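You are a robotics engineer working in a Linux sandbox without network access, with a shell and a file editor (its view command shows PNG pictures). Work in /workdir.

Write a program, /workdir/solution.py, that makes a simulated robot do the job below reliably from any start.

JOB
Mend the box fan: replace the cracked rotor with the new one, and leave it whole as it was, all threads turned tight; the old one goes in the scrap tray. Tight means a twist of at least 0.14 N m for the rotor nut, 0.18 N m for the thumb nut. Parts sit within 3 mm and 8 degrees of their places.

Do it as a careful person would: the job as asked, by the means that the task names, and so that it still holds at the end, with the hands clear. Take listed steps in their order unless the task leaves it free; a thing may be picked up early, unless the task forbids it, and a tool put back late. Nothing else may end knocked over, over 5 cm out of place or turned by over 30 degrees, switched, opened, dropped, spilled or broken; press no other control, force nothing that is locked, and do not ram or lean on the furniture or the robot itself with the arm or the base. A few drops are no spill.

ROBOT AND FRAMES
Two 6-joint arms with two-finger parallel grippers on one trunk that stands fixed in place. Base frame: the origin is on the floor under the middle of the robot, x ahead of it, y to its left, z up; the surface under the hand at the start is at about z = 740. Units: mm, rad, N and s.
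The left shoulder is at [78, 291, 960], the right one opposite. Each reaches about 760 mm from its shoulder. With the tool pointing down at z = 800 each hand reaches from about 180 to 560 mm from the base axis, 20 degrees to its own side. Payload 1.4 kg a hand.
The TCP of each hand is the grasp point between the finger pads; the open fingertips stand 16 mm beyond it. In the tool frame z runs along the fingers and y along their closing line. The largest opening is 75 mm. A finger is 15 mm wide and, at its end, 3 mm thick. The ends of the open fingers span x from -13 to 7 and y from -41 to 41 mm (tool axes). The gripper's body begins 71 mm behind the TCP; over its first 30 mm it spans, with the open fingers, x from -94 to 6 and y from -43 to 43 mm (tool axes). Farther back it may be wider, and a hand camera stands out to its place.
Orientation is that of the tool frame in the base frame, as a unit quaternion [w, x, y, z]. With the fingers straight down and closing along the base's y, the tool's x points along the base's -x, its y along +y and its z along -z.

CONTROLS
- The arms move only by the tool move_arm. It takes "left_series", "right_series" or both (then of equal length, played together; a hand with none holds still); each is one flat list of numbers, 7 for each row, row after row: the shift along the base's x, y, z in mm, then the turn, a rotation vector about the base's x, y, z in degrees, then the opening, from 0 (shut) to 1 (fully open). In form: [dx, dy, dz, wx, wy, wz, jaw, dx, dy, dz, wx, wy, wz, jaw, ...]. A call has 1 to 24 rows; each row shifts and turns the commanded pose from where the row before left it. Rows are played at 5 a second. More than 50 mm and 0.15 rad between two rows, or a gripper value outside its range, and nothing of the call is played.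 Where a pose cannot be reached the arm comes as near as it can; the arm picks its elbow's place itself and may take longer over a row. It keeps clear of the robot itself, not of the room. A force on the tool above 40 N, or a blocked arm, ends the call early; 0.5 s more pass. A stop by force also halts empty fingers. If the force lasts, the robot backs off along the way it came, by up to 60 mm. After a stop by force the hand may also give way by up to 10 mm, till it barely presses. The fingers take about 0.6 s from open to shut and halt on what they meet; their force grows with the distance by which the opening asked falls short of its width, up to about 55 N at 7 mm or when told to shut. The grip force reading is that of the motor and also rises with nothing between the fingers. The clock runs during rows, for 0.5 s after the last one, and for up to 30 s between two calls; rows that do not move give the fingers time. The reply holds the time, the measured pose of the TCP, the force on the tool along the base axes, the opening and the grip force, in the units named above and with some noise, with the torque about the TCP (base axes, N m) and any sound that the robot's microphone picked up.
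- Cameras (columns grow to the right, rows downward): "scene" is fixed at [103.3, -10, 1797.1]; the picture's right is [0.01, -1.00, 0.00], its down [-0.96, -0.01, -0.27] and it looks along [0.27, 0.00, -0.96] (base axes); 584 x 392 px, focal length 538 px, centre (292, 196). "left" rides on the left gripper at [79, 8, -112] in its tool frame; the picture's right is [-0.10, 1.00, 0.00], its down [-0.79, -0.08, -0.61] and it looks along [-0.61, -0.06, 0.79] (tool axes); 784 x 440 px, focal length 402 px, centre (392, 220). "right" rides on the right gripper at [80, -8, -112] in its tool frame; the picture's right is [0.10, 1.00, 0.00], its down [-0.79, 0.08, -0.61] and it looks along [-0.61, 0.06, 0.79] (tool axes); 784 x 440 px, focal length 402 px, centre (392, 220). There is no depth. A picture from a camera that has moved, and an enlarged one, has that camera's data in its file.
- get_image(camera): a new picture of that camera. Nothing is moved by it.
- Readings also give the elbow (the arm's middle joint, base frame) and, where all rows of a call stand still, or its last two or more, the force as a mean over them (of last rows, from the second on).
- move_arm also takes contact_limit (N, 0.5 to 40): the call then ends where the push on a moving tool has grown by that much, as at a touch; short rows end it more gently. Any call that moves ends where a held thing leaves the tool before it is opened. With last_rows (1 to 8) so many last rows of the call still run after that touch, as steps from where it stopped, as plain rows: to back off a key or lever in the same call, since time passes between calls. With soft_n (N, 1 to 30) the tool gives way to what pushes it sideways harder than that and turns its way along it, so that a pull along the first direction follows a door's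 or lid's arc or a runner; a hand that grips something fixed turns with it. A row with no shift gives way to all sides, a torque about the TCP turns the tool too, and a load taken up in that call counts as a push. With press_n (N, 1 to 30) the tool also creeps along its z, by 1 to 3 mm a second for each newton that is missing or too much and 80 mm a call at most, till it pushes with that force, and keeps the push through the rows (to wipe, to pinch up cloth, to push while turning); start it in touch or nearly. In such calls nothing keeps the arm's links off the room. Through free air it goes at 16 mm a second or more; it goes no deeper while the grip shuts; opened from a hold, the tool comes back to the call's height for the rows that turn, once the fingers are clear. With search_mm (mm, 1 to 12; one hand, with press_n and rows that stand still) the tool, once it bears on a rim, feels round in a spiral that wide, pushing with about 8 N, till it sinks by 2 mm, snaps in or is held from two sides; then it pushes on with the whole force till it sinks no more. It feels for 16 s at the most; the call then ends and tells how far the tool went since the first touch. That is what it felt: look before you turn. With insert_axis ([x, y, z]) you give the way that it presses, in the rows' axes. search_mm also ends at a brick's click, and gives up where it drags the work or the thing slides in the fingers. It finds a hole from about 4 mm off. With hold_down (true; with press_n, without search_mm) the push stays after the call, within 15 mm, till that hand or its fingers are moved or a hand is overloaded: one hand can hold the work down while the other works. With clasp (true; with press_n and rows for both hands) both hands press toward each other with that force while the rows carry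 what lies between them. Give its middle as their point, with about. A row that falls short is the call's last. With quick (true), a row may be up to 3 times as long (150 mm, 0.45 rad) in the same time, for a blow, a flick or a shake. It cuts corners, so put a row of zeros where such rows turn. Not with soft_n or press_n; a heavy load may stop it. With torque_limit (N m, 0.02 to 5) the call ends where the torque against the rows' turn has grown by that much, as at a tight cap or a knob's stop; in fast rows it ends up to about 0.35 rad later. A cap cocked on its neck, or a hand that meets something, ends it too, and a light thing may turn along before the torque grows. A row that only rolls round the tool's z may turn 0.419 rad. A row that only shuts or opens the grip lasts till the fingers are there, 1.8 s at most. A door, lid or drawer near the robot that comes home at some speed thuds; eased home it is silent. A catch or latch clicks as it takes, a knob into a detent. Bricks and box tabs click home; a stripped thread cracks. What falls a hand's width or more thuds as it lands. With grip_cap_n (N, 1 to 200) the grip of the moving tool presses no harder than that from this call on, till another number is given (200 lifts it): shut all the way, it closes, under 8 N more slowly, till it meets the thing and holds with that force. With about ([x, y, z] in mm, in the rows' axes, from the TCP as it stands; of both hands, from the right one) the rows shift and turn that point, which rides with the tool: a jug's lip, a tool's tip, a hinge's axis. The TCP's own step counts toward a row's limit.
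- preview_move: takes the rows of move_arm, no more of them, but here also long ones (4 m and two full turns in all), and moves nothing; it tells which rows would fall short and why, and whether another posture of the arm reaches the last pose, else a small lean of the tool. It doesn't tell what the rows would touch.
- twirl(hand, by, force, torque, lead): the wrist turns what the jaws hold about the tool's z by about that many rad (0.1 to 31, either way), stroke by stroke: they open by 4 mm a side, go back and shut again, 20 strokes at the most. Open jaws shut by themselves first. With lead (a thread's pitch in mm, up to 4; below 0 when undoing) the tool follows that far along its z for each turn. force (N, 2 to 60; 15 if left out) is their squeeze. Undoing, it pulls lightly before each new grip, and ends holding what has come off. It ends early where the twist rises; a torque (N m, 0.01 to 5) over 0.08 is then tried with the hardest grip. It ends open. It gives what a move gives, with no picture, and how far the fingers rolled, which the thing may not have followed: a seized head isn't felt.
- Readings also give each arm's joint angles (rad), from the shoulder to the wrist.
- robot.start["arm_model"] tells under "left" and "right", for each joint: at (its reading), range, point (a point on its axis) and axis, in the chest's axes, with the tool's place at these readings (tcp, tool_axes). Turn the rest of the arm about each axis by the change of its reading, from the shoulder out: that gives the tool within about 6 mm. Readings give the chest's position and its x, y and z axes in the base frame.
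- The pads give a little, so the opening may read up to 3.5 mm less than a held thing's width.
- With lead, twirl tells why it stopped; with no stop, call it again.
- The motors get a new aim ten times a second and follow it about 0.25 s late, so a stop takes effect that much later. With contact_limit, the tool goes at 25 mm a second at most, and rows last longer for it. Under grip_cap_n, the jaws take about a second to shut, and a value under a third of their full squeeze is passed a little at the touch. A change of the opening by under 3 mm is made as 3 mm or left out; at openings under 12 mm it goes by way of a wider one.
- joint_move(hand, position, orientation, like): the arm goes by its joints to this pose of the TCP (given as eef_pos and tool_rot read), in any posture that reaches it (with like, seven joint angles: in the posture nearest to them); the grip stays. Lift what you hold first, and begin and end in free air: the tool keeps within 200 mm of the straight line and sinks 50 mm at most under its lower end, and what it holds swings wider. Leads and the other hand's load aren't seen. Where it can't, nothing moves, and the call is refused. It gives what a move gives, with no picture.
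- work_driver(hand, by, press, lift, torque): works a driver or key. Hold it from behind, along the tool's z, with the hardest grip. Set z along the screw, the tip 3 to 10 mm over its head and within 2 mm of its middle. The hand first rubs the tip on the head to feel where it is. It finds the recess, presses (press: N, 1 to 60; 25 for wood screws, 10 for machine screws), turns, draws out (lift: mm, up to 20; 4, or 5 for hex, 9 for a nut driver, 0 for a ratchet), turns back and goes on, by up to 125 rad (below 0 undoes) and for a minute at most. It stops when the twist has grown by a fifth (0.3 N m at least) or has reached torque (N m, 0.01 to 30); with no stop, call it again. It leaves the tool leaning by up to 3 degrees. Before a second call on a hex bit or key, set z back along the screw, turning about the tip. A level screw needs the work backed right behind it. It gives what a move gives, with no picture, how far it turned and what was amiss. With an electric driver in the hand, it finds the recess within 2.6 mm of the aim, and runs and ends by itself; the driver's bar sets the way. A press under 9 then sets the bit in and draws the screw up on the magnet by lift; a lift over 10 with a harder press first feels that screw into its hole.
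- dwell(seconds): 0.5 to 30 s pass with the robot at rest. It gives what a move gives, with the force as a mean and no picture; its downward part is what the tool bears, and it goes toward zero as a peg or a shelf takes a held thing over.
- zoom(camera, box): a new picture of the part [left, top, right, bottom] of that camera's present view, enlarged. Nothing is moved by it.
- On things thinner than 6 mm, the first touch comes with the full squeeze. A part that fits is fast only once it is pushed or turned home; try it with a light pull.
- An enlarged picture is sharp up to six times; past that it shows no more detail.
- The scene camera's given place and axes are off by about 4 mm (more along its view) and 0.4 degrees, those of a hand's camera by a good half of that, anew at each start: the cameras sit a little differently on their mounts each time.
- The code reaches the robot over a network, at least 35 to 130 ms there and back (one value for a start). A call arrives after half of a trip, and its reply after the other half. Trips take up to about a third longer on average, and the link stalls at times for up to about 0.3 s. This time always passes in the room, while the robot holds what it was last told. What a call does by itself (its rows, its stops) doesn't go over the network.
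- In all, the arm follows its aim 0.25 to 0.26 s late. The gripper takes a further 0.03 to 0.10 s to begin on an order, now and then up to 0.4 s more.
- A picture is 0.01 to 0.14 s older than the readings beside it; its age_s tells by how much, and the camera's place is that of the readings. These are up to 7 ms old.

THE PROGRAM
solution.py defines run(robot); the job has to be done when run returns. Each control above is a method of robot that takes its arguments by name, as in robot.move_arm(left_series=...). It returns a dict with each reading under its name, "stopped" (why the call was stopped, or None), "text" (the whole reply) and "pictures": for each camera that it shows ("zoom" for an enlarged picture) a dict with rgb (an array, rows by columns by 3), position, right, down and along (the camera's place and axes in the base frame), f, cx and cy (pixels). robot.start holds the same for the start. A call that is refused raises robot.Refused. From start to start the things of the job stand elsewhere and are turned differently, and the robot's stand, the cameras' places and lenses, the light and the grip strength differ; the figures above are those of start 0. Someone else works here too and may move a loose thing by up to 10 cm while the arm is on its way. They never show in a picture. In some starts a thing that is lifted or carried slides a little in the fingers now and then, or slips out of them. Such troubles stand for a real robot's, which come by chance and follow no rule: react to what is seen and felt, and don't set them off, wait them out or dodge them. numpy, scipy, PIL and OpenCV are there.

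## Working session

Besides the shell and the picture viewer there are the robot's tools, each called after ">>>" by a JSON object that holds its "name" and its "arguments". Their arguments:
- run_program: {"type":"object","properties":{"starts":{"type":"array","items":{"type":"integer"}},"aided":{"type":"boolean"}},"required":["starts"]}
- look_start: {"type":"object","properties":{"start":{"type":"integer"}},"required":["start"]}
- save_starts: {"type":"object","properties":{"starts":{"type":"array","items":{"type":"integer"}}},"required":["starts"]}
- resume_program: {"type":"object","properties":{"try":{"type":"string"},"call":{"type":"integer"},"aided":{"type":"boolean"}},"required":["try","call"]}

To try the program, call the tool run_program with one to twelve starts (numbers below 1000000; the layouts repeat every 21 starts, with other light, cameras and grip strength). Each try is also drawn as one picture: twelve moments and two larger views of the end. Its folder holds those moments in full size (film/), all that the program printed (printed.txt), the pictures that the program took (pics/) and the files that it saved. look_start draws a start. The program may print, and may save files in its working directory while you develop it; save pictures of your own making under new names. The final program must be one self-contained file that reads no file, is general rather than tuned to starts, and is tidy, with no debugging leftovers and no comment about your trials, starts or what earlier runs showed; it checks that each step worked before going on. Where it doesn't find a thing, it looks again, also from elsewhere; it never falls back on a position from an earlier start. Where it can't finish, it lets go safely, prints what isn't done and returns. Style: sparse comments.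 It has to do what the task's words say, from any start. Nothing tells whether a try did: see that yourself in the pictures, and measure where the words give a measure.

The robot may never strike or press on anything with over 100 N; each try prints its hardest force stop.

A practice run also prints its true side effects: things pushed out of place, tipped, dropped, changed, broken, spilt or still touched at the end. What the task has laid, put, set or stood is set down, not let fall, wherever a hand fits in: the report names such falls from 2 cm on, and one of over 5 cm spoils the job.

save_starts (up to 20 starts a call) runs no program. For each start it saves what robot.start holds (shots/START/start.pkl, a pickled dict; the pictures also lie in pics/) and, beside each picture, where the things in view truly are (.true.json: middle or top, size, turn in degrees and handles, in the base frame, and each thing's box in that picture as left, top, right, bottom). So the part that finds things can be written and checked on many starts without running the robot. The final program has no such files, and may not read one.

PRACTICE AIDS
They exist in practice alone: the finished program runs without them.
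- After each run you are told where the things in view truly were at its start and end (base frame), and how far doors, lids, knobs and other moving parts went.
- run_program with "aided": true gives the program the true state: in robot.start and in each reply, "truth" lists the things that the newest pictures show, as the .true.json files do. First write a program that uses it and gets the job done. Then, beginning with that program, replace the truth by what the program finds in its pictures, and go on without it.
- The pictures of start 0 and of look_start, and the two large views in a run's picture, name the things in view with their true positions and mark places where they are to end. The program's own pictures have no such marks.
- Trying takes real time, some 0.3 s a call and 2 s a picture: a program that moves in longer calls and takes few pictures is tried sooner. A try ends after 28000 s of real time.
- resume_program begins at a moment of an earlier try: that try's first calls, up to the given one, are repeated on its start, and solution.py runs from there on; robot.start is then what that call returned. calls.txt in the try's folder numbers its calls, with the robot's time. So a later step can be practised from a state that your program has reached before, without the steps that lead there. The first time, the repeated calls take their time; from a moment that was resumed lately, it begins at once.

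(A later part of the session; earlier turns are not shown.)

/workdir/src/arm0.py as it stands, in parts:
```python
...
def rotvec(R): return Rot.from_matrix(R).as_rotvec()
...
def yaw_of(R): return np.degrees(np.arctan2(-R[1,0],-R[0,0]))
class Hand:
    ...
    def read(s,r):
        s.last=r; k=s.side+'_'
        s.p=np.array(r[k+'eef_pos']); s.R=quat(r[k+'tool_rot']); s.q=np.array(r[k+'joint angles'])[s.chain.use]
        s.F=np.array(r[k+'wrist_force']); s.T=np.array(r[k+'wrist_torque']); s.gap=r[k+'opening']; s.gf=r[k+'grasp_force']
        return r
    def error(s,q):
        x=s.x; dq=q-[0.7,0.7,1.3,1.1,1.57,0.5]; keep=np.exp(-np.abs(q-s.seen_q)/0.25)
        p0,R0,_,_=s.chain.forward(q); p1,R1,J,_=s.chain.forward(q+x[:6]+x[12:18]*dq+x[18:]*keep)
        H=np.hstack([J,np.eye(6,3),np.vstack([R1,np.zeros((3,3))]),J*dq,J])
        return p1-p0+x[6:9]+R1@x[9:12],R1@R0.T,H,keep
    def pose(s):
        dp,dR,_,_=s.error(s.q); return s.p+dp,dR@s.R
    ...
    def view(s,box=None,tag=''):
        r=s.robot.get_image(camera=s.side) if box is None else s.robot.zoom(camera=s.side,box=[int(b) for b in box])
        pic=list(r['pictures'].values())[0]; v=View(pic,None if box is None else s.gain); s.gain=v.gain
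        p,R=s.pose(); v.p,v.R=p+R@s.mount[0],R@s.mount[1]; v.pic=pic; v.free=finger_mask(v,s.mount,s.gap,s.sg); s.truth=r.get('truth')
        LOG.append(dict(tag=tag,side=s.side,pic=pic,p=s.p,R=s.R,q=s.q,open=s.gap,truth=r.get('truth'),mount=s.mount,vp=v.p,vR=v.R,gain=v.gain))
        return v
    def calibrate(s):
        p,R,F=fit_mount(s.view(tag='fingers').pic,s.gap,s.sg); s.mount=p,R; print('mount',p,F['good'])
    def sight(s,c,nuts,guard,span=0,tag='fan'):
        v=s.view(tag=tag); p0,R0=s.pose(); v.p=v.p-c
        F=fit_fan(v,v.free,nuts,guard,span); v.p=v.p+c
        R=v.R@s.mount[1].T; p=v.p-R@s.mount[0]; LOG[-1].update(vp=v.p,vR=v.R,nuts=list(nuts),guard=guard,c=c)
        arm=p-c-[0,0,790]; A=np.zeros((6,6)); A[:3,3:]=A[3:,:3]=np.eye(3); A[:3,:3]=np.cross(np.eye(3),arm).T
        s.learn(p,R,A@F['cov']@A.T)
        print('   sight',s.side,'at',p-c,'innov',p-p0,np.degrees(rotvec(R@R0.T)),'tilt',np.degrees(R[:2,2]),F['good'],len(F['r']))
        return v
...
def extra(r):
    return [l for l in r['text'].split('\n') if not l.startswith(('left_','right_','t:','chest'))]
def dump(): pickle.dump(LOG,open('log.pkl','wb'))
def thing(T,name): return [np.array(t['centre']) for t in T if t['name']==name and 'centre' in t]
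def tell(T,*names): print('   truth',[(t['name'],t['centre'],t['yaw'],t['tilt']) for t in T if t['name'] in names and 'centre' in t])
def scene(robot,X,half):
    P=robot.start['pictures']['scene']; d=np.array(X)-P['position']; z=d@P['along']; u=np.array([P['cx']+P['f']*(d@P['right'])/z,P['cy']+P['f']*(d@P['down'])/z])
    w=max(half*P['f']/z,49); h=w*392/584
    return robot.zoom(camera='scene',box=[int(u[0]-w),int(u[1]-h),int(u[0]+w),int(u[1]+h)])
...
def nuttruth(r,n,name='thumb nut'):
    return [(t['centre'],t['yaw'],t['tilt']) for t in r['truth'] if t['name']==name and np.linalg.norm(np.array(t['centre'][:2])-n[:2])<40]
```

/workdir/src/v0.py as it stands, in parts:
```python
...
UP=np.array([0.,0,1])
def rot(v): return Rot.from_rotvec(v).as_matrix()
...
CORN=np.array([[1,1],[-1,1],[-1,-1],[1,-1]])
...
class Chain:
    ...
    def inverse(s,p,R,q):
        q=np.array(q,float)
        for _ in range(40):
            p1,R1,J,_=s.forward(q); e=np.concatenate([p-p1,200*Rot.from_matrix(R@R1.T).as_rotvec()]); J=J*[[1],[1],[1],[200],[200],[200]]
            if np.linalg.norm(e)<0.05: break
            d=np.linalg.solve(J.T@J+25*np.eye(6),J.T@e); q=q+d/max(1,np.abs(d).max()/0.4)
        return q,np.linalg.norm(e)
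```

```bash
cd /workdir
cat > src/arm1.py <<'EOF'
GRIP=np.array([-1.5,0,10.])
def aim(yaw,pitch): return rot(UP*np.radians(yaw))@rot([0,-np.radians(pitch),0])@np.diag([-1.,1,-1])
def solve(s,g,R,q=None):
    p=g-R@GRIP; pr,Rr=p,R; q=s.q if q is None else q
    for _ in range(2):
        q,miss=s.chain.inverse(pr,Rr,q); dp,dR,_,_=s.error(q); pr,Rr=p-dp,dR.T@R
    q,miss=s.chain.inverse(pr,Rr,q)
    ok=miss<0.5 and q[2]>0.45 and (q>s.chain.lim[:,0]+0.06).all() and (q<s.chain.lim[:,1]-0.06).all()
    return pr,Rr,q,ok
Hand.solve=solve
def bearing(s,g): d=g-s.chain.point[0]; return np.degrees(np.arctan2(d[1],d[0]))
Hand.bearing=bearing
def sweep(s,g,pitch):
    mid=s.bearing(g); out=[]
    _,_,q0,ok=s.solve(g,aim(mid,pitch),s.chain.at)
    if not ok: return mid,mid
    for sg in (-1,1):
        q=q0; a=0
        while a<108:
            _,_,q,ok=s.solve(g,aim(mid+sg*(a+6),pitch),q)
            if not ok: break
            a+=6
        out.append(mid+sg*a)
    return out
Hand.sweep=sweep
def play(s,steps,**kw):
    rows=[]; q=s.q; quick=kw.get('quick')
    for st in steps:
        if np.isscalar(st): s.jaw=st/75; rows.append([0]*6+[s.jaw]); continue
        if st is None: rows.append([0]*6+[s.jaw]); continue
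        pr,Rr,q,ok=s.solve(*st,q)
        d,w=pr-s.cp,np.degrees(rotvec(Rr@s.cR.T)); n=int(max(1,np.ceil(np.linalg.norm(d)/45),np.ceil(np.linalg.norm(w)/(25 if quick else 8.5))))
        rows+=[[*d/n,*w/n,s.jaw]]*n; s.cp,s.cR=pr,Rr
    for i in range(0,len(rows),24):
        r=s.read(s.robot.move_arm(**{s.side+'_series':[float(x) for row in rows[i:i+24] for x in row]},**kw))
        if r['stopped'] or 'out of reach' in r['text']: s.cp,s.cR=s.p.copy(),s.R.copy(); print('  STOP',extra(r)); break
    s.lag=s.p-s.cp
    s.cp=s.cp+0.4*(s.p-s.cp); s.cR=rot(0.4*rotvec(s.R@s.cR.T))@s.cR
    return r
Hand.play=play
def where(s): p,R=s.pose(); return p+R@GRIP,R
Hand.where=where
def go(s,g,yaw,pitch,gap=None,step=40,**kw):
    if gap is not None: s.jaw=gap/75
    g0,R0=s.where(); y0=yaw_of(R0); y0+=360*np.round((s.bearing(g0)-y0)/360); p0=np.degrees(np.arcsin(-R0[2,0])); g=np.array(g,float)
    n=int(max(1,np.ceil(np.linalg.norm(g-g0)/step),np.ceil(np.hypot(yaw-y0,pitch-p0)/(20 if kw.get('quick') else 7.5))))
    return s.play([(g0+(g-g0)*k/n,aim(y0+(yaw-y0)*k/n,p0+(pitch-p0)*k/n)) for k in range(1,n+1)],**kw)
Hand.go=go
def home(s,g,R,tol=0.7,tries=3):
    for _ in range(tries):
        g1,R1=s.where()
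        if np.linalg.norm(g-g1)<tol and np.linalg.norm(rotvec(R@R1.T))<0.012: break
        s.cp,s.cR=s.p.copy(),s.R.copy(); s.play([(g1+0.9*(g-g1),R)])
Hand.home=home
def turn(g,y0,y1,pitch,dz=0,step=20):
    n=int(np.ceil(abs(y1-y0)/step)); return [(g+UP*dz*k/n,aim(y0+(y1-y0)*k/n,pitch)) for k in range(1,n+1)]
import time
T0=time.time()
def say(s,tag,ref=0):
    g,R=s.where(); print(tag,'t %.0f/%.0f'%(s.last['t'],time.time()-T0),'g',g-ref,'yaw %.1f'%yaw_of(R),'lag',s.lag,'F',s.F,'T',s.T,'gap',s.gap,'gf',s.gf,s.last['stopped'] or '')
Hand.say=say
def keep(robot,hands,name,**more):
    pickle.dump(dict(h={h.side:{k:v for k,v in h.__dict__.items() if k not in('robot','last','truth')} for h in hands},**more),open(name+'.pkl','wb'))
EOF
cat src/v0.py src/arm0.py src/arm1.py > solution.py; cat >> solution.py <<'EOF'
def run(robot):
  try:
    L=Hand(robot,'left'); A=Hand(robot,'right'); H=[L,A]
    c=thing(robot.start['truth'],'box fan case')[0]*[1,1,0]; nr=thing(robot.start['truth'],'new rotor')[0]
    def rest(h): h.go(h.where()[0]*[1,1,0]+[0,0,880],yaw_of(h.R),15); h.go([260,430*h.sg,930],0,15,quick=True)
    for h in H: h.go([260,430*h.sg,930],0,15); h.calibrate()
    for h in H:
        h.go(c+[-70,30*h.sg,910],h.bearing(c)*0.7,10); h.sight(c,range(4),True,70); rest(h)
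    left=[0,1,2,3]; cur=None
    for j,k in enumerate([2,3,1,0]):
        n=c+np.append(57*CORN[k],0); h=min(H,key=lambda h:np.linalg.norm((n-h.chain.point[0])[:2]))
        if cur is not None and cur is not h: rest(cur)
        cur=h; g=n+[0,0,817]
        pitch=max((15,20,25),key=lambda a:np.diff(h.sweep(g+UP*12,a))[0]-2*a); y0,y1=h.sweep(g+UP*12,pitch); mid=h.bearing(g); print('NUT',k,h.side,pitch,y0,y1)
        h.go(n+[0,0,850],mid,pitch,45); h.sight(c,left,True,20)
        h.go(g,mid,pitch,step=12); h.sight(c,left,True); h.home(g,aim(mid,pitch)); left.remove(k)
        done=0; h.play(turn(g,mid,y0,pitch)+[None],quick=True); first=True
        while done<6.4*360:
            dz=(y1-y0)/360
            h.play(([] if first else [33]+turn(g,y1,y0,pitch,0,23)+[None])+[20]+turn(g,y0,y1,pitch,dz,21),quick=True); first=False
            g=g+UP*dz; done+=y1-y0
            if j==0 or done>5.7*360 or done<300: h.say('turn',g); print('  ',done,nuttruth(h.last,n))
        h.play(turn(g+UP*3,y1,mid,pitch,0,8)); h.say('lift',g); print('  ',nuttruth(h.last,n))
        if nuttruth(h.last,n)[0][0][2]<821: print('not free'); return
        h.go(g+UP*25,mid,pitch,step=10); h.sight(c,left,True,tag='held'); h.view([294,100,490,210],tag='heldzoom')
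        s=c+[-100+45*j,-152,0] if h is A else c+[-108-10*(c[0]>400),55*(j-2)+40,0] if c[0]>400 else c+[-110,135+50*j,0]
        if h is L and c[0]>400: s=c+[-140,55*(j-2)+40,0]
        ys=h.bearing(s)*0.5
        h.go(s+[0,0,848],ys,pitch); h.go(s+[0,0,762],ys,pitch); h.go(s+[0,0,753],ys,pitch,step=4); h.say('down',s)
        h.play([42]); h.go(s+[0,0,790],ys,pitch); h.view(tag='parked'); print('  ',nuttruth(h.last,s)); h.go(s+[0,0,860],ys,pitch)
    h=min(H,key=lambda h:np.linalg.norm((c-h.chain.point[0])[:2]))
    if cur is not h: rest(cur)
    mid=h.bearing(c); pitch=15
    h.go(c+[-40,0,890],mid,pitch,50); h.sight(c,[],True,20); scene(robot,c+[0,0,800],100)
    g=c+[0,0,813.2]
    h.go(g+UP*20,mid,pitch); h.sight(c,[],True); h.go(g,mid,pitch,step=8); h.sight(c,[],True); h.home(g,aim(mid,pitch)); h.say('knob',g); h.play([22]); h.say('grip',g)
    for dz in (5,12,25,45):
        h.go(g+UP*dz,mid,pitch,step=5); h.say('lift',g); tell(h.last['truth'],'wire guard')
    h.view(tag='guardheld'); scene(robot,c+[0,0,830],120)
    s=c+[-112,-285,0] if h is A else c+[-100,400,0]
    h.go(s+[0,0,860],mid,pitch); h.go(s+[0,0,762],mid,pitch); h.go(s+[0,0,752.5],mid,pitch,step=4); h.say('down',s); h.play([50]); h.go(s+[0,0,800],mid,pitch); h.view(tag='guardparked'); tell(h.truth,'wire guard')
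    h.go(s+[0,0,870],mid,pitch)
    h.go(c+[-50,0,900],mid,pitch); h.sight(c,[],False,20,'open'); scene(robot,c+[0,0,800],100)
    h.go(c+[0,0,850],mid,pitch); h.sight(c,[],False,0,'open')
    keep(robot,H,'state',c=c,side=h.side)
  finally: dump()
EOF
(for i in $(seq 1 12); do sleep 30; top -bn1 | head -12 | tail -6; done > /tmp/top.log 2>&1 &) ; echo ok
```

```text
ok
```

>>> {"name": "run_program", "arguments": {"starts": [8,4,0], "aided": true}}

```text
start 8: the program crashed; ended at 366 s after 159 calls; force stops 0; side effects: none; picture: runs/009_start8/film.png
truly, at the start (base frame, mm): new rotor middle [370.0, 128.0, 751.0], turned -102.0 degrees; wire guard middle [358.0, -90.0, 807.0], turned -90.0 degrees; rotor nut middle [358.0, -90.0, 792.0], turned -90.0 degrees; thumb nut middle [301.0, -33.0, 813.0], turned -90.0 degrees; thumb nut middle [415.0, -33.0, 813.0], turned -90.0 degrees; thumb nut middle [301.0, -147.0, 813.0], turned -90.0 degrees; thumb nut middle [415.0, -147.0, 813.0], turned -90.0 degrees; cracked rotor middle [358.0, -90.0, 773.0], turned -90.0 degrees; scrap tray top [418.0, -390.0, 744.0], turned -90.0 degrees; box fan case middle [358.0, -90.0, 781.0], turned -90.0 degrees; scrap tray middle [418.0, -390.0, 757.0], turned -90.0 degrees; box fan leaflet middle [629.0, 19.0, 873.0], turned -86.0 degrees
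truly, at the end (base frame, mm): new rotor middle [370.0, 128.0, 751.0], turned -102.0 degrees; wire guard middle [249.0, -374.0, 747.0], turned -90.0 degrees; rotor nut middle [358.0, -90.0, 792.0], turned -90.0 degrees; thumb nut middle [350.0, -243.0, 750.0], turned -35.0 degrees; thumb nut middle [394.0, -243.0, 750.0], turned -26.0 degrees; thumb nut middle [261.0, -241.0, 750.0], turned -13.0 degrees; thumb nut middle [306.0, -243.0, 750.0], turned -6.0 degrees; cracked rotor middle [359.0, -89.0, 773.0], turned -91.0 degrees; box fan case middle [358.0, -90.0, 781.0], turned -90.0 degrees; box fan leaflet middle [629.0, 19.0, 873.0], turned -86.0 degrees; scrap tray middle [418.0, -390.0, 757.0], turned -90.0 degrees
29] tilt [12.33  8.91] 148 170
   sight right at [ -2.93  -3.37 842.39] innov [-0.16 -0.92 -0.3 ] [ 0.05 -0.01  0.02] tilt [12.17  8.16] 122 143
   sight right at [ -2.91  -2.42 823.81] innov [ 0.13 -0.29 -0.18] [-0.06 -0.08 -0.01] tilt [12.02  8.59] 123 138
knob t 348/373 g [-0.26  0.03  0.01] yaw 34.8 lag [-0.28 -0.07 -0.11] F [ 0.6  0.9 -0.2] T [-0.02  0.03  0.  ] gap 50.0 gf 0.1 
grip t 350/374 g [-0.29  0.04  0.  ] yaw 35.2 lag [-0.17 -0.04 -0.07] F [ 0.5  0.7 -0.5] T [ 0.03 -0.01 -0.03] gap 28.2 gf 58.0 
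lift t 351/375 g [-0.71 -0.38  3.86] yaw 35.2 lag [-0.7  -0.4  -1.15] F [ 0.1  0.8 -1.5] T [ 0.03  0.   -0.02] gap 28.2 gf 58.0 
   truth [('wire guard', [359.0, -90.0, 810.0], -90.0, 0)]
lift t 352/375 g [-1.13 -0.27 11.35] yaw 35.2 lag [-1.1  -0.21 -0.59] F [-0.3  0.8 -1.4] T [0.02 0.05 0.04] gap 28.2 gf 57.5 
   truth [('wire guard', [359.0, -90.0, 818.0], -90.0, 1)]
lift t 353/376 g [-0.13  0.02 24.97] yaw 35.2 lag [-0.11  0.09  0.02] F [ 0.1 -0.8 -1.8] T [-0.01  0.01 -0.02] gap 28.2 gf 57.7 
   truth [('wire guard', [360.0, -90.0, 831.0], -90.0, 1)]
lift t 354/377 g [ 1.01  0.5  45.51] yaw 35.1 lag [0.99 0.49 0.49] F [ 4.2  3.6 -1.4] T [ 0.03 -0.02  0.  ] gap 28.2 gf 57.9 
   truth [('wire guard', [360.0, -88.0, 852.0], -90.0, 0)]
down t 359/381 g [ -0.32   0.17 753.17] yaw 35.0 lag [-0.3   0.12  0.64] F [-2.2  1.7  1.7] T [ 0.03  0.08 -0.08] gap 28.2 gf 58.2 
   truth [('wire guard', [249.0, -374.0, 747.0], -90.0, 0)]
   sight right at [-57.06  -2.32 908.55] innov [-0.89  0.11  0.42] [ 0.3  -0.11  0.17] tilt [12.4   8.98] 244 254
   sight right at [ -2.2   -6.04 859.51] innov [ 0.92 -1.58 -0.02] [-0.09  0.07  0.03] tilt [12.03  8.22] 172 185
Traceback (most recent call last):
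  File "solution.py", line 446, in run
    keep(robot,H,'state',c=c,side=h.side)
    ~~~~^^^^^^^^^^^^^^^^^^^^^^^^^^^^^^^^^
  File "solution.py", line 401, in keep
    pickle.dump(dict(h={h.side:{k:v for k,v in h.__dict__.items() if k not in('robot','last','truth')} for h in hands},**more),open(name+'.pkl','wb'))
    ~~~~~~~~~~~^^^^^^^^^^^^^^^^^^^^^^^^^^^^^^^^^^^^^^^^^^^^^^^^^^^^^^^^^^^^^^^^^^^^^^^^^^^^^^^^^^^^^^^^^^^^^^^^^^^^^^^^^^^^^^^^^^^^^^^^^^^^^^^^^^^^^^^
_pickle.PicklingError: Can't pickle <class '<run_path>.Chain'>: import of module '<run_path>' failed

start 4: the program ran to its end; ended at 179 s after 57 calls; force stops 0; side effects: bf nut3 is still touched; picture: runs/009_start4/film.png
truly, at the start (base frame, mm): new rotor middle [509.0, 155.0, 751.0], turned 42.0 degrees; wire guard middle [458.0, -40.0, 807.0], turned -90.0 degrees; rotor nut middle [458.0, -40.0, 792.0], turned -90.0 degrees; thumb nut middle [401.0, 17.0, 813.0], turned -90.0 degrees; thumb nut middle [515.0, 17.0, 813.0], turned -90.0 degrees; thumb nut middle [401.0, -97.0, 813.0], turned -90.0 degrees; thumb nut middle [515.0, -97.0, 813.0], turned -90.0 degrees; cracked rotor middle [458.0, -40.0, 773.0], turned -90.0 degrees; scrap tray top [518.0, -340.0, 744.0], turned -90.0 degrees; box fan case middle [458.0, -40.0, 781.0], turned -90.0 degrees; scrap tray middle [518.0, -340.0, 757.0], turned -90.0 degrees
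truly, at the end (base frame, mm): new rotor middle [509.0, 155.0, 751.0], turned 42.0 degrees; wire guard middle [458.0, -40.0, 807.0], turned -89.0 degrees; rotor nut middle [458.0, -40.0, 792.0], turned -89.0 degrees; thumb nut middle [400.0, 17.0, 813.0], turned -89.0 degrees; thumb nut middle [514.0, 18.0, 813.0], turned -89.0 degrees; thumb nut middle [358.0, -194.0, 750.0], turned -13.0 degrees; thumb nut middle [515.0, -96.0, 820.0], turned 10.0 degrees; cracked rotor middle [458.0, -40.0, 774.0], turned -89.0 degrees; scrap tray top [518.0, -340.0, 744.0], turned -90.0 degrees; box fan case middle [458.0, -40.0, 782.0], turned -89.0 degrees; box fan leaflet middle [767.0, -50.0, 873.0], turned -96.0 degrees; scrap tray middle [518.0, -340.0, 757.0], turned -90.0 degrees
.7 
   1080.0 [([402.0, -98.0, 816.0], -95.0, 0)]
turn t 60/59 g [-0.29 -0.18 -0.15] yaw 138.7 lag [-0.23 -0.22 -0.22] F [-6.4 -2.3 -1. ] T [-0.09 -0.03 -0.09] gap 24.1 gf 30.2 
   1296.0 [([402.0, -98.0, 817.0], 120.0, 0)]
turn t 66/66 g [-0.76  0.18 -0.08] yaw 138.9 lag [-0.73  0.18 -0.12] F [-5.9 -2.5  0.7] T [ 0.06 -0.11 -0.06] gap 23.8 gf 30.4 
   1512.0 [([402.0, -98.0, 817.0], -24.0, 0)]
turn t 72/73 g [-0.74 -0.12 -0.81] yaw 139.0 lag [-0.63 -0.12 -0.92] F [-7.6 -2.3 -0.4] T [ 0.12 -0.13 -0.13] gap 24.1 gf 29.4 
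   1728.0 [([402.0, -98.0, 818.0], -169.0, 0)]
turn t 78/79 g [-0.17 -0.25  0.02] yaw 138.7 lag [-0.12 -0.32 -0.02] F [-6.4 -1.9 -0.7] T [-0.03 -0.11 -0.09] gap 24.1 gf 30.3 
   1944.0 [([402.0, -98.0, 818.0], 45.0, 0)]
turn t 84/86 g [-0.82  0.22  0.07] yaw 138.9 lag [-0.72  0.18 -0.01] F [-7.8 -2.1  0.7] T [-0.03 -0.11 -0.11] gap 24.1 gf 29.9 
   2160.0 [([402.0, -98.0, 819.0], -99.0, 0)]
turn t 90/93 g [-0.52  0.18 -0.11] yaw 138.8 lag [-0.52  0.08 -0.11] F [-8.1 -1.4  0.6] T [-0.05 -0.04 -0.03] gap 24.1 gf 29.8 
   2376.0 [([402.0, -98.0, 819.0], 116.0, 2)]
lift t 93/99 g [3.36 0.23 2.58] yaw 31.1 lag [ 3.62  0.2  -0.46] F [-2.8 -2.7 -1.7] T [0.09 0.01 0.1 ] gap 24.1 gf 29.6 
   [([402.0, -99.0, 821.0], 8.0, 1)]
   sight right at [-59.43 -61.7  856.26] innov [-0.94 -0.17 -0.04] [-0.09  0.06 -0.91] tilt [12.1   6.77] 180 208
down t 99/105 g [  1.34  -0.79 753.59] yaw 9.9 lag [ 1.42 -0.81  0.59] F [ 0.1 -0.3  4.2] T [0.02 0.09 0.01] gap 24.1 gf 30.3 
   [([358.0, -194.0, 750.0], -13.0, 0)]
NUT 3 right 15 -83.95151293656039 132.0484870634396
   sight right at [ 54.6  -59.07 860.99] innov [-0.04 -0.98  0.77] [-0.01  0.19 -0.69] tilt [13.64  5.76] 118 128
   sight right at [ 53.57 -58.73 826.21] innov [ 0.15 -0.28 -1.02] [0.45 0.02 0.08] tilt [13.56  6.3 ] 99 123
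turn t 112/118 g [ 0.54 -0.38  0.1 ] yaw 132.1 lag [ 0.43 -0.34  0.19] F [8.9 3.2 0.6] T [-0.09  0.04  0.  ] gap 24.1 gf 29.6 
   216.0 [([516.0, -96.0, 814.0], 125.0, 0)]
turn t 169/180 g [ 0.88 -0.22  0.43] yaw 131.9 lag [ 0.81 -0.15  0.49] F [9.3 2.7 2. ] T [ 0.04  0.07 -0.08] gap 24.1 gf 29.5 
   2160.0 [([516.0, -96.0, 819.0], -98.0, 0)]
turn t 175/187 g [ 0.41 -0.56  0.7 ] yaw 132.0 lag [ 0.41 -0.55  0.69] F [-9.1 -4.4 -0.2] T [-0.05 -0.06 -0.06] gap 23.8 gf 29.5 
   2376.0 [([516.0, -96.0, 820.0], 117.0, 1)]
lift t 178/193 g [-1.49  0.64  2.02] yaw 24.4 lag [-1.56  0.62 -0.9 ] F [7.3 1.9 0.5] T [0.11 0.22 0.08] gap 23.8 gf 29.8 
   [([515.0, -96.0, 820.0], 10.0, 0)]
not free

start 0: the program ran to its end; ended at 95 s after 32 calls; force stops 0; side effects: bf nut2 is still touched; picture: runs/009_start0/film.png
truly, at the start (base frame, mm): new rotor middle [364.0, 324.0, 751.0], turned -42.0 degrees; wire guard middle [358.0, 10.0, 807.0], turned -90.0 degrees; rotor nut middle [358.0, 10.0, 792.0], turned -90.0 degrees; thumb nut middle [301.0, 67.0, 813.0], turned -90.0 degrees; thumb nut middle [415.0, 67.0, 813.0], turned -90.0 degrees; thumb nut middle [301.0, -47.0, 813.0], turned -90.0 degrees; thumb nut middle [415.0, -47.0, 813.0], turned -90.0 degrees; cracked rotor middle [358.0, 10.0, 773.0], turned -90.0 degrees; scrap tray top [418.0, -290.0, 744.0], turned -90.0 degrees; box fan case middle [358.0, 10.0, 781.0], turned -90.0 degrees; scrap tray middle [418.0, -290.0, 757.0], turned -90.0 degrees; box fan leaflet middle [663.0, 91.0, 873.0], turned -76.0 degrees
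truly, at the end (base frame, mm): new rotor middle [364.0, 324.0, 751.0], turned -42.0 degrees; wire guard middle [358.0, 10.0, 807.0], turned -89.0 degrees; rotor nut middle [358.0, 10.0, 792.0], turned -89.0 degrees; thumb nut middle [301.0, 66.0, 813.0], turned -89.0 degrees; thumb nut middle [415.0, 68.0, 813.0], turned -89.0 degrees; thumb nut middle [302.0, -48.0, 819.0], turned 9.0 degrees; thumb nut middle [416.0, -46.0, 813.0], turned -89.0 degrees; cracked rotor middle [359.0, 10.0, 773.0], turned -89.0 degrees; scrap tray top [418.0, -290.0, 744.0], turned -90.0 degrees; box fan case middle [358.0, 10.0, 782.0], turned -89.0 degrees; scrap tray middle [418.0, -290.0, 757.0], turned -90.0 degrees; box fan leaflet middle [663.0, 91.0, 873.0], turned -76.0 degrees
8 2.15 1.74] tilt [ 6.37 -2.9 ] 233 240
   sight right at [-71.65 -36.95 918.59] innov [-0.45 -4.75 -2.31] [-1.02  0.72  0.98] tilt [7.48 4.62] 252 257
NUT 2 right 15 -61.579182642509736 154.42081735749025
   sight right at [-60.03 -58.96 857.72] innov [ 1.02 -0.62  0.35] [0.11 0.08 0.02] tilt [10.18 11.07] 233 242
   sight right at [-59.91 -60.2  827.53] innov [0.27 0.06 0.14] [-0.05 -0.07  0.01] tilt [10.07 10.65] 179 196
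turn t 31/24 g [-2.94  0.1   0.14] yaw 154.2 lag [-2.85  0.06  0.06] F [-2.8 -2.9 -0.1] T [ 0.12 -0.04 -0.05] gap 23.9 gf 32.0 
   216.0 [([301.0, -48.0, 814.0], 125.0, 0)]
turn t 36/31 g [-1.52 -0.36 -1.18] yaw 154.3 lag [-1.45 -0.43 -1.24] F [-4.1 -1.8 -0.2] T [-0.18 -0.06 -0.09] gap 23.9 gf 32.2 
   432.0 [([302.0, -48.0, 814.0], -19.0, 0)]
turn t 42/38 g [ 0.05 -0.41  0.48] yaw 154.1 lag [ 0.05 -0.43  0.46] F [0.2 2.3 0.1] T [-0.17  0.   -0.08] gap 24.2 gf 31.8 
   648.0 [([302.0, -48.0, 815.0], -164.0, 0)]
turn t 48/46 g [-1.02  0.01  0.32] yaw 154.1 lag [-0.94 -0.03  0.26] F [1.1 2.5 0.6] T [-0.02 -0.12 -0.07] gap 23.9 gf 32.0 
   864.0 [([302.0, -48.0, 815.0], 51.0, 0)]
turn t 55/54 g [-0.17 -0.91 -0.12] yaw 154.5 lag [-0.14 -0.92 -0.14] F [-4.6 -3.5 -0.9] T [ 0.09  0.   -0.06] gap 23.9 gf 32.5 
   1080.0 [([302.0, -48.0, 816.0], -94.0, 0)]
turn t 61/61 g [-0.39 -0.39  0.  ] yaw 154.2 lag [-0.34 -0.42 -0.04] F [-2.3  0.2 -0.5] T [-0.1  -0.03 -0.05] gap 24.2 gf 32.4 
   1296.0 [([302.0, -48.0, 817.0], 121.0, 0)]
turn t 67/68 g [-0.28 -0.69 -0.42] yaw 154.3 lag [-0.24 -0.62 -0.44] F [-4.4 -3.2  0.7] T [ 0.09 -0.07 -0.07] gap 24.2 gf 31.9 
   1512.0 [([302.0, -48.0, 817.0], -24.0, 0)]
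turn t 73/75 g [ 0.27 -0.93 -0.54] yaw 154.4 lag [ 0.27 -0.92 -0.54] F [-1.5  0.4  0. ] T [-0.17  0.08 -0.08] gap 24.2 gf 32.3 
   1728.0 [([302.0, -48.0, 818.0], -169.0, 0)]
turn t 79/81 g [ 0.15 -0.62 -0.83] yaw 154.4 lag [ 0.17 -0.61 -0.84] F [-5.4 -2.9  0.3] T [-0.01 -0.02 -0.06] gap 23.9 gf 31.9 
   1944.0 [([302.0, -48.0, 819.0], 47.0, 0)]
turn t 85/88 g [ 0.25 -0.64 -0.53] yaw 154.2 lag [ 0.27 -0.61 -0.54] F [-3.1 -3.1  2. ] T [ 0.   -0.03 -0.1 ] gap 23.9 gf 27.0 
   2160.0 [([302.0, -48.0, 819.0], -99.0, 0)]
turn t 91/96 g [ 0.7  -0.02  0.04] yaw 154.6 lag [ 0.67 -0.01  0.06] F [-4.  -3.3  2.2] T [ 0.02 -0.01 -0.03] gap 24.2 gf 32.3 
   2376.0 [([302.0, -47.0, 819.0], 116.0, 1)]
lift t 95/102 g [0.65 0.01 0.9 ] yaw 47.2 lag [ 0.81  0.15 -2.06] F [2.8 2.6 0. ] T [-0.06 -0.1   0.07] gap 23.9 gf 32.5 
   [([302.0, -48.0, 819.0], 9.0, 0)]
not free
```

```bash
cd /workdir && ls -la && wc -l src/*.py && ls runs | tail -20
```

```text
total 104
drwxr-xr-x  9 agent agent  4096 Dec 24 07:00 .
drwxr-xr-x 22 root  root   4096 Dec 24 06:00 ..
drwx------  3 agent agent  4096 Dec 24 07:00 .config
-rw-r--r--  1 agent agent  1924 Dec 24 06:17 ba.py
-rw-r--r--  1 agent agent   896 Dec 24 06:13 dev.py
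-rw-r--r--  1 agent agent  1340 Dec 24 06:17 fanfit.py
-rw-r--r--  1 agent agent   957 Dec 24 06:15 fing.pkl
-rw-r--r--  1 agent agent  4262 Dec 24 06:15 fing.py
-rw-r--r--  1 agent agent   958 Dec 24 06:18 kin.py
-rw-r--r--  1 agent agent   585 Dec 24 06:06 mont.py
drwxr-xr-x  2 agent agent  4096 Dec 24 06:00 pics
-rw-r--r--  1 agent agent   749 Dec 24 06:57 reach.py
drwxr-xr-x 14 agent agent  4096 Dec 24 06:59 runs
drwxr-xr-x 42 agent agent  4096 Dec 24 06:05 shots
-rw-r--r--  1 agent agent 26161 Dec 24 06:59 solution.py
drwxr-xr-x  2 agent agent  4096 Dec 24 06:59 src
drwxr-xr-x  3 agent agent  4096 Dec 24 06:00 start0
drwxr-xr-x  2 agent agent  4096 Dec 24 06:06 view
  107 src/arm0.py
   63 src/arm1.py
   37 src/exp_base.py
  231 src/v0.py
  438 total
003_start3
004_start0
005_start0
005_start10
005_start5
005_start8
006_start8
007_start8
008_start10
009_start0
009_start4
009_start8
```

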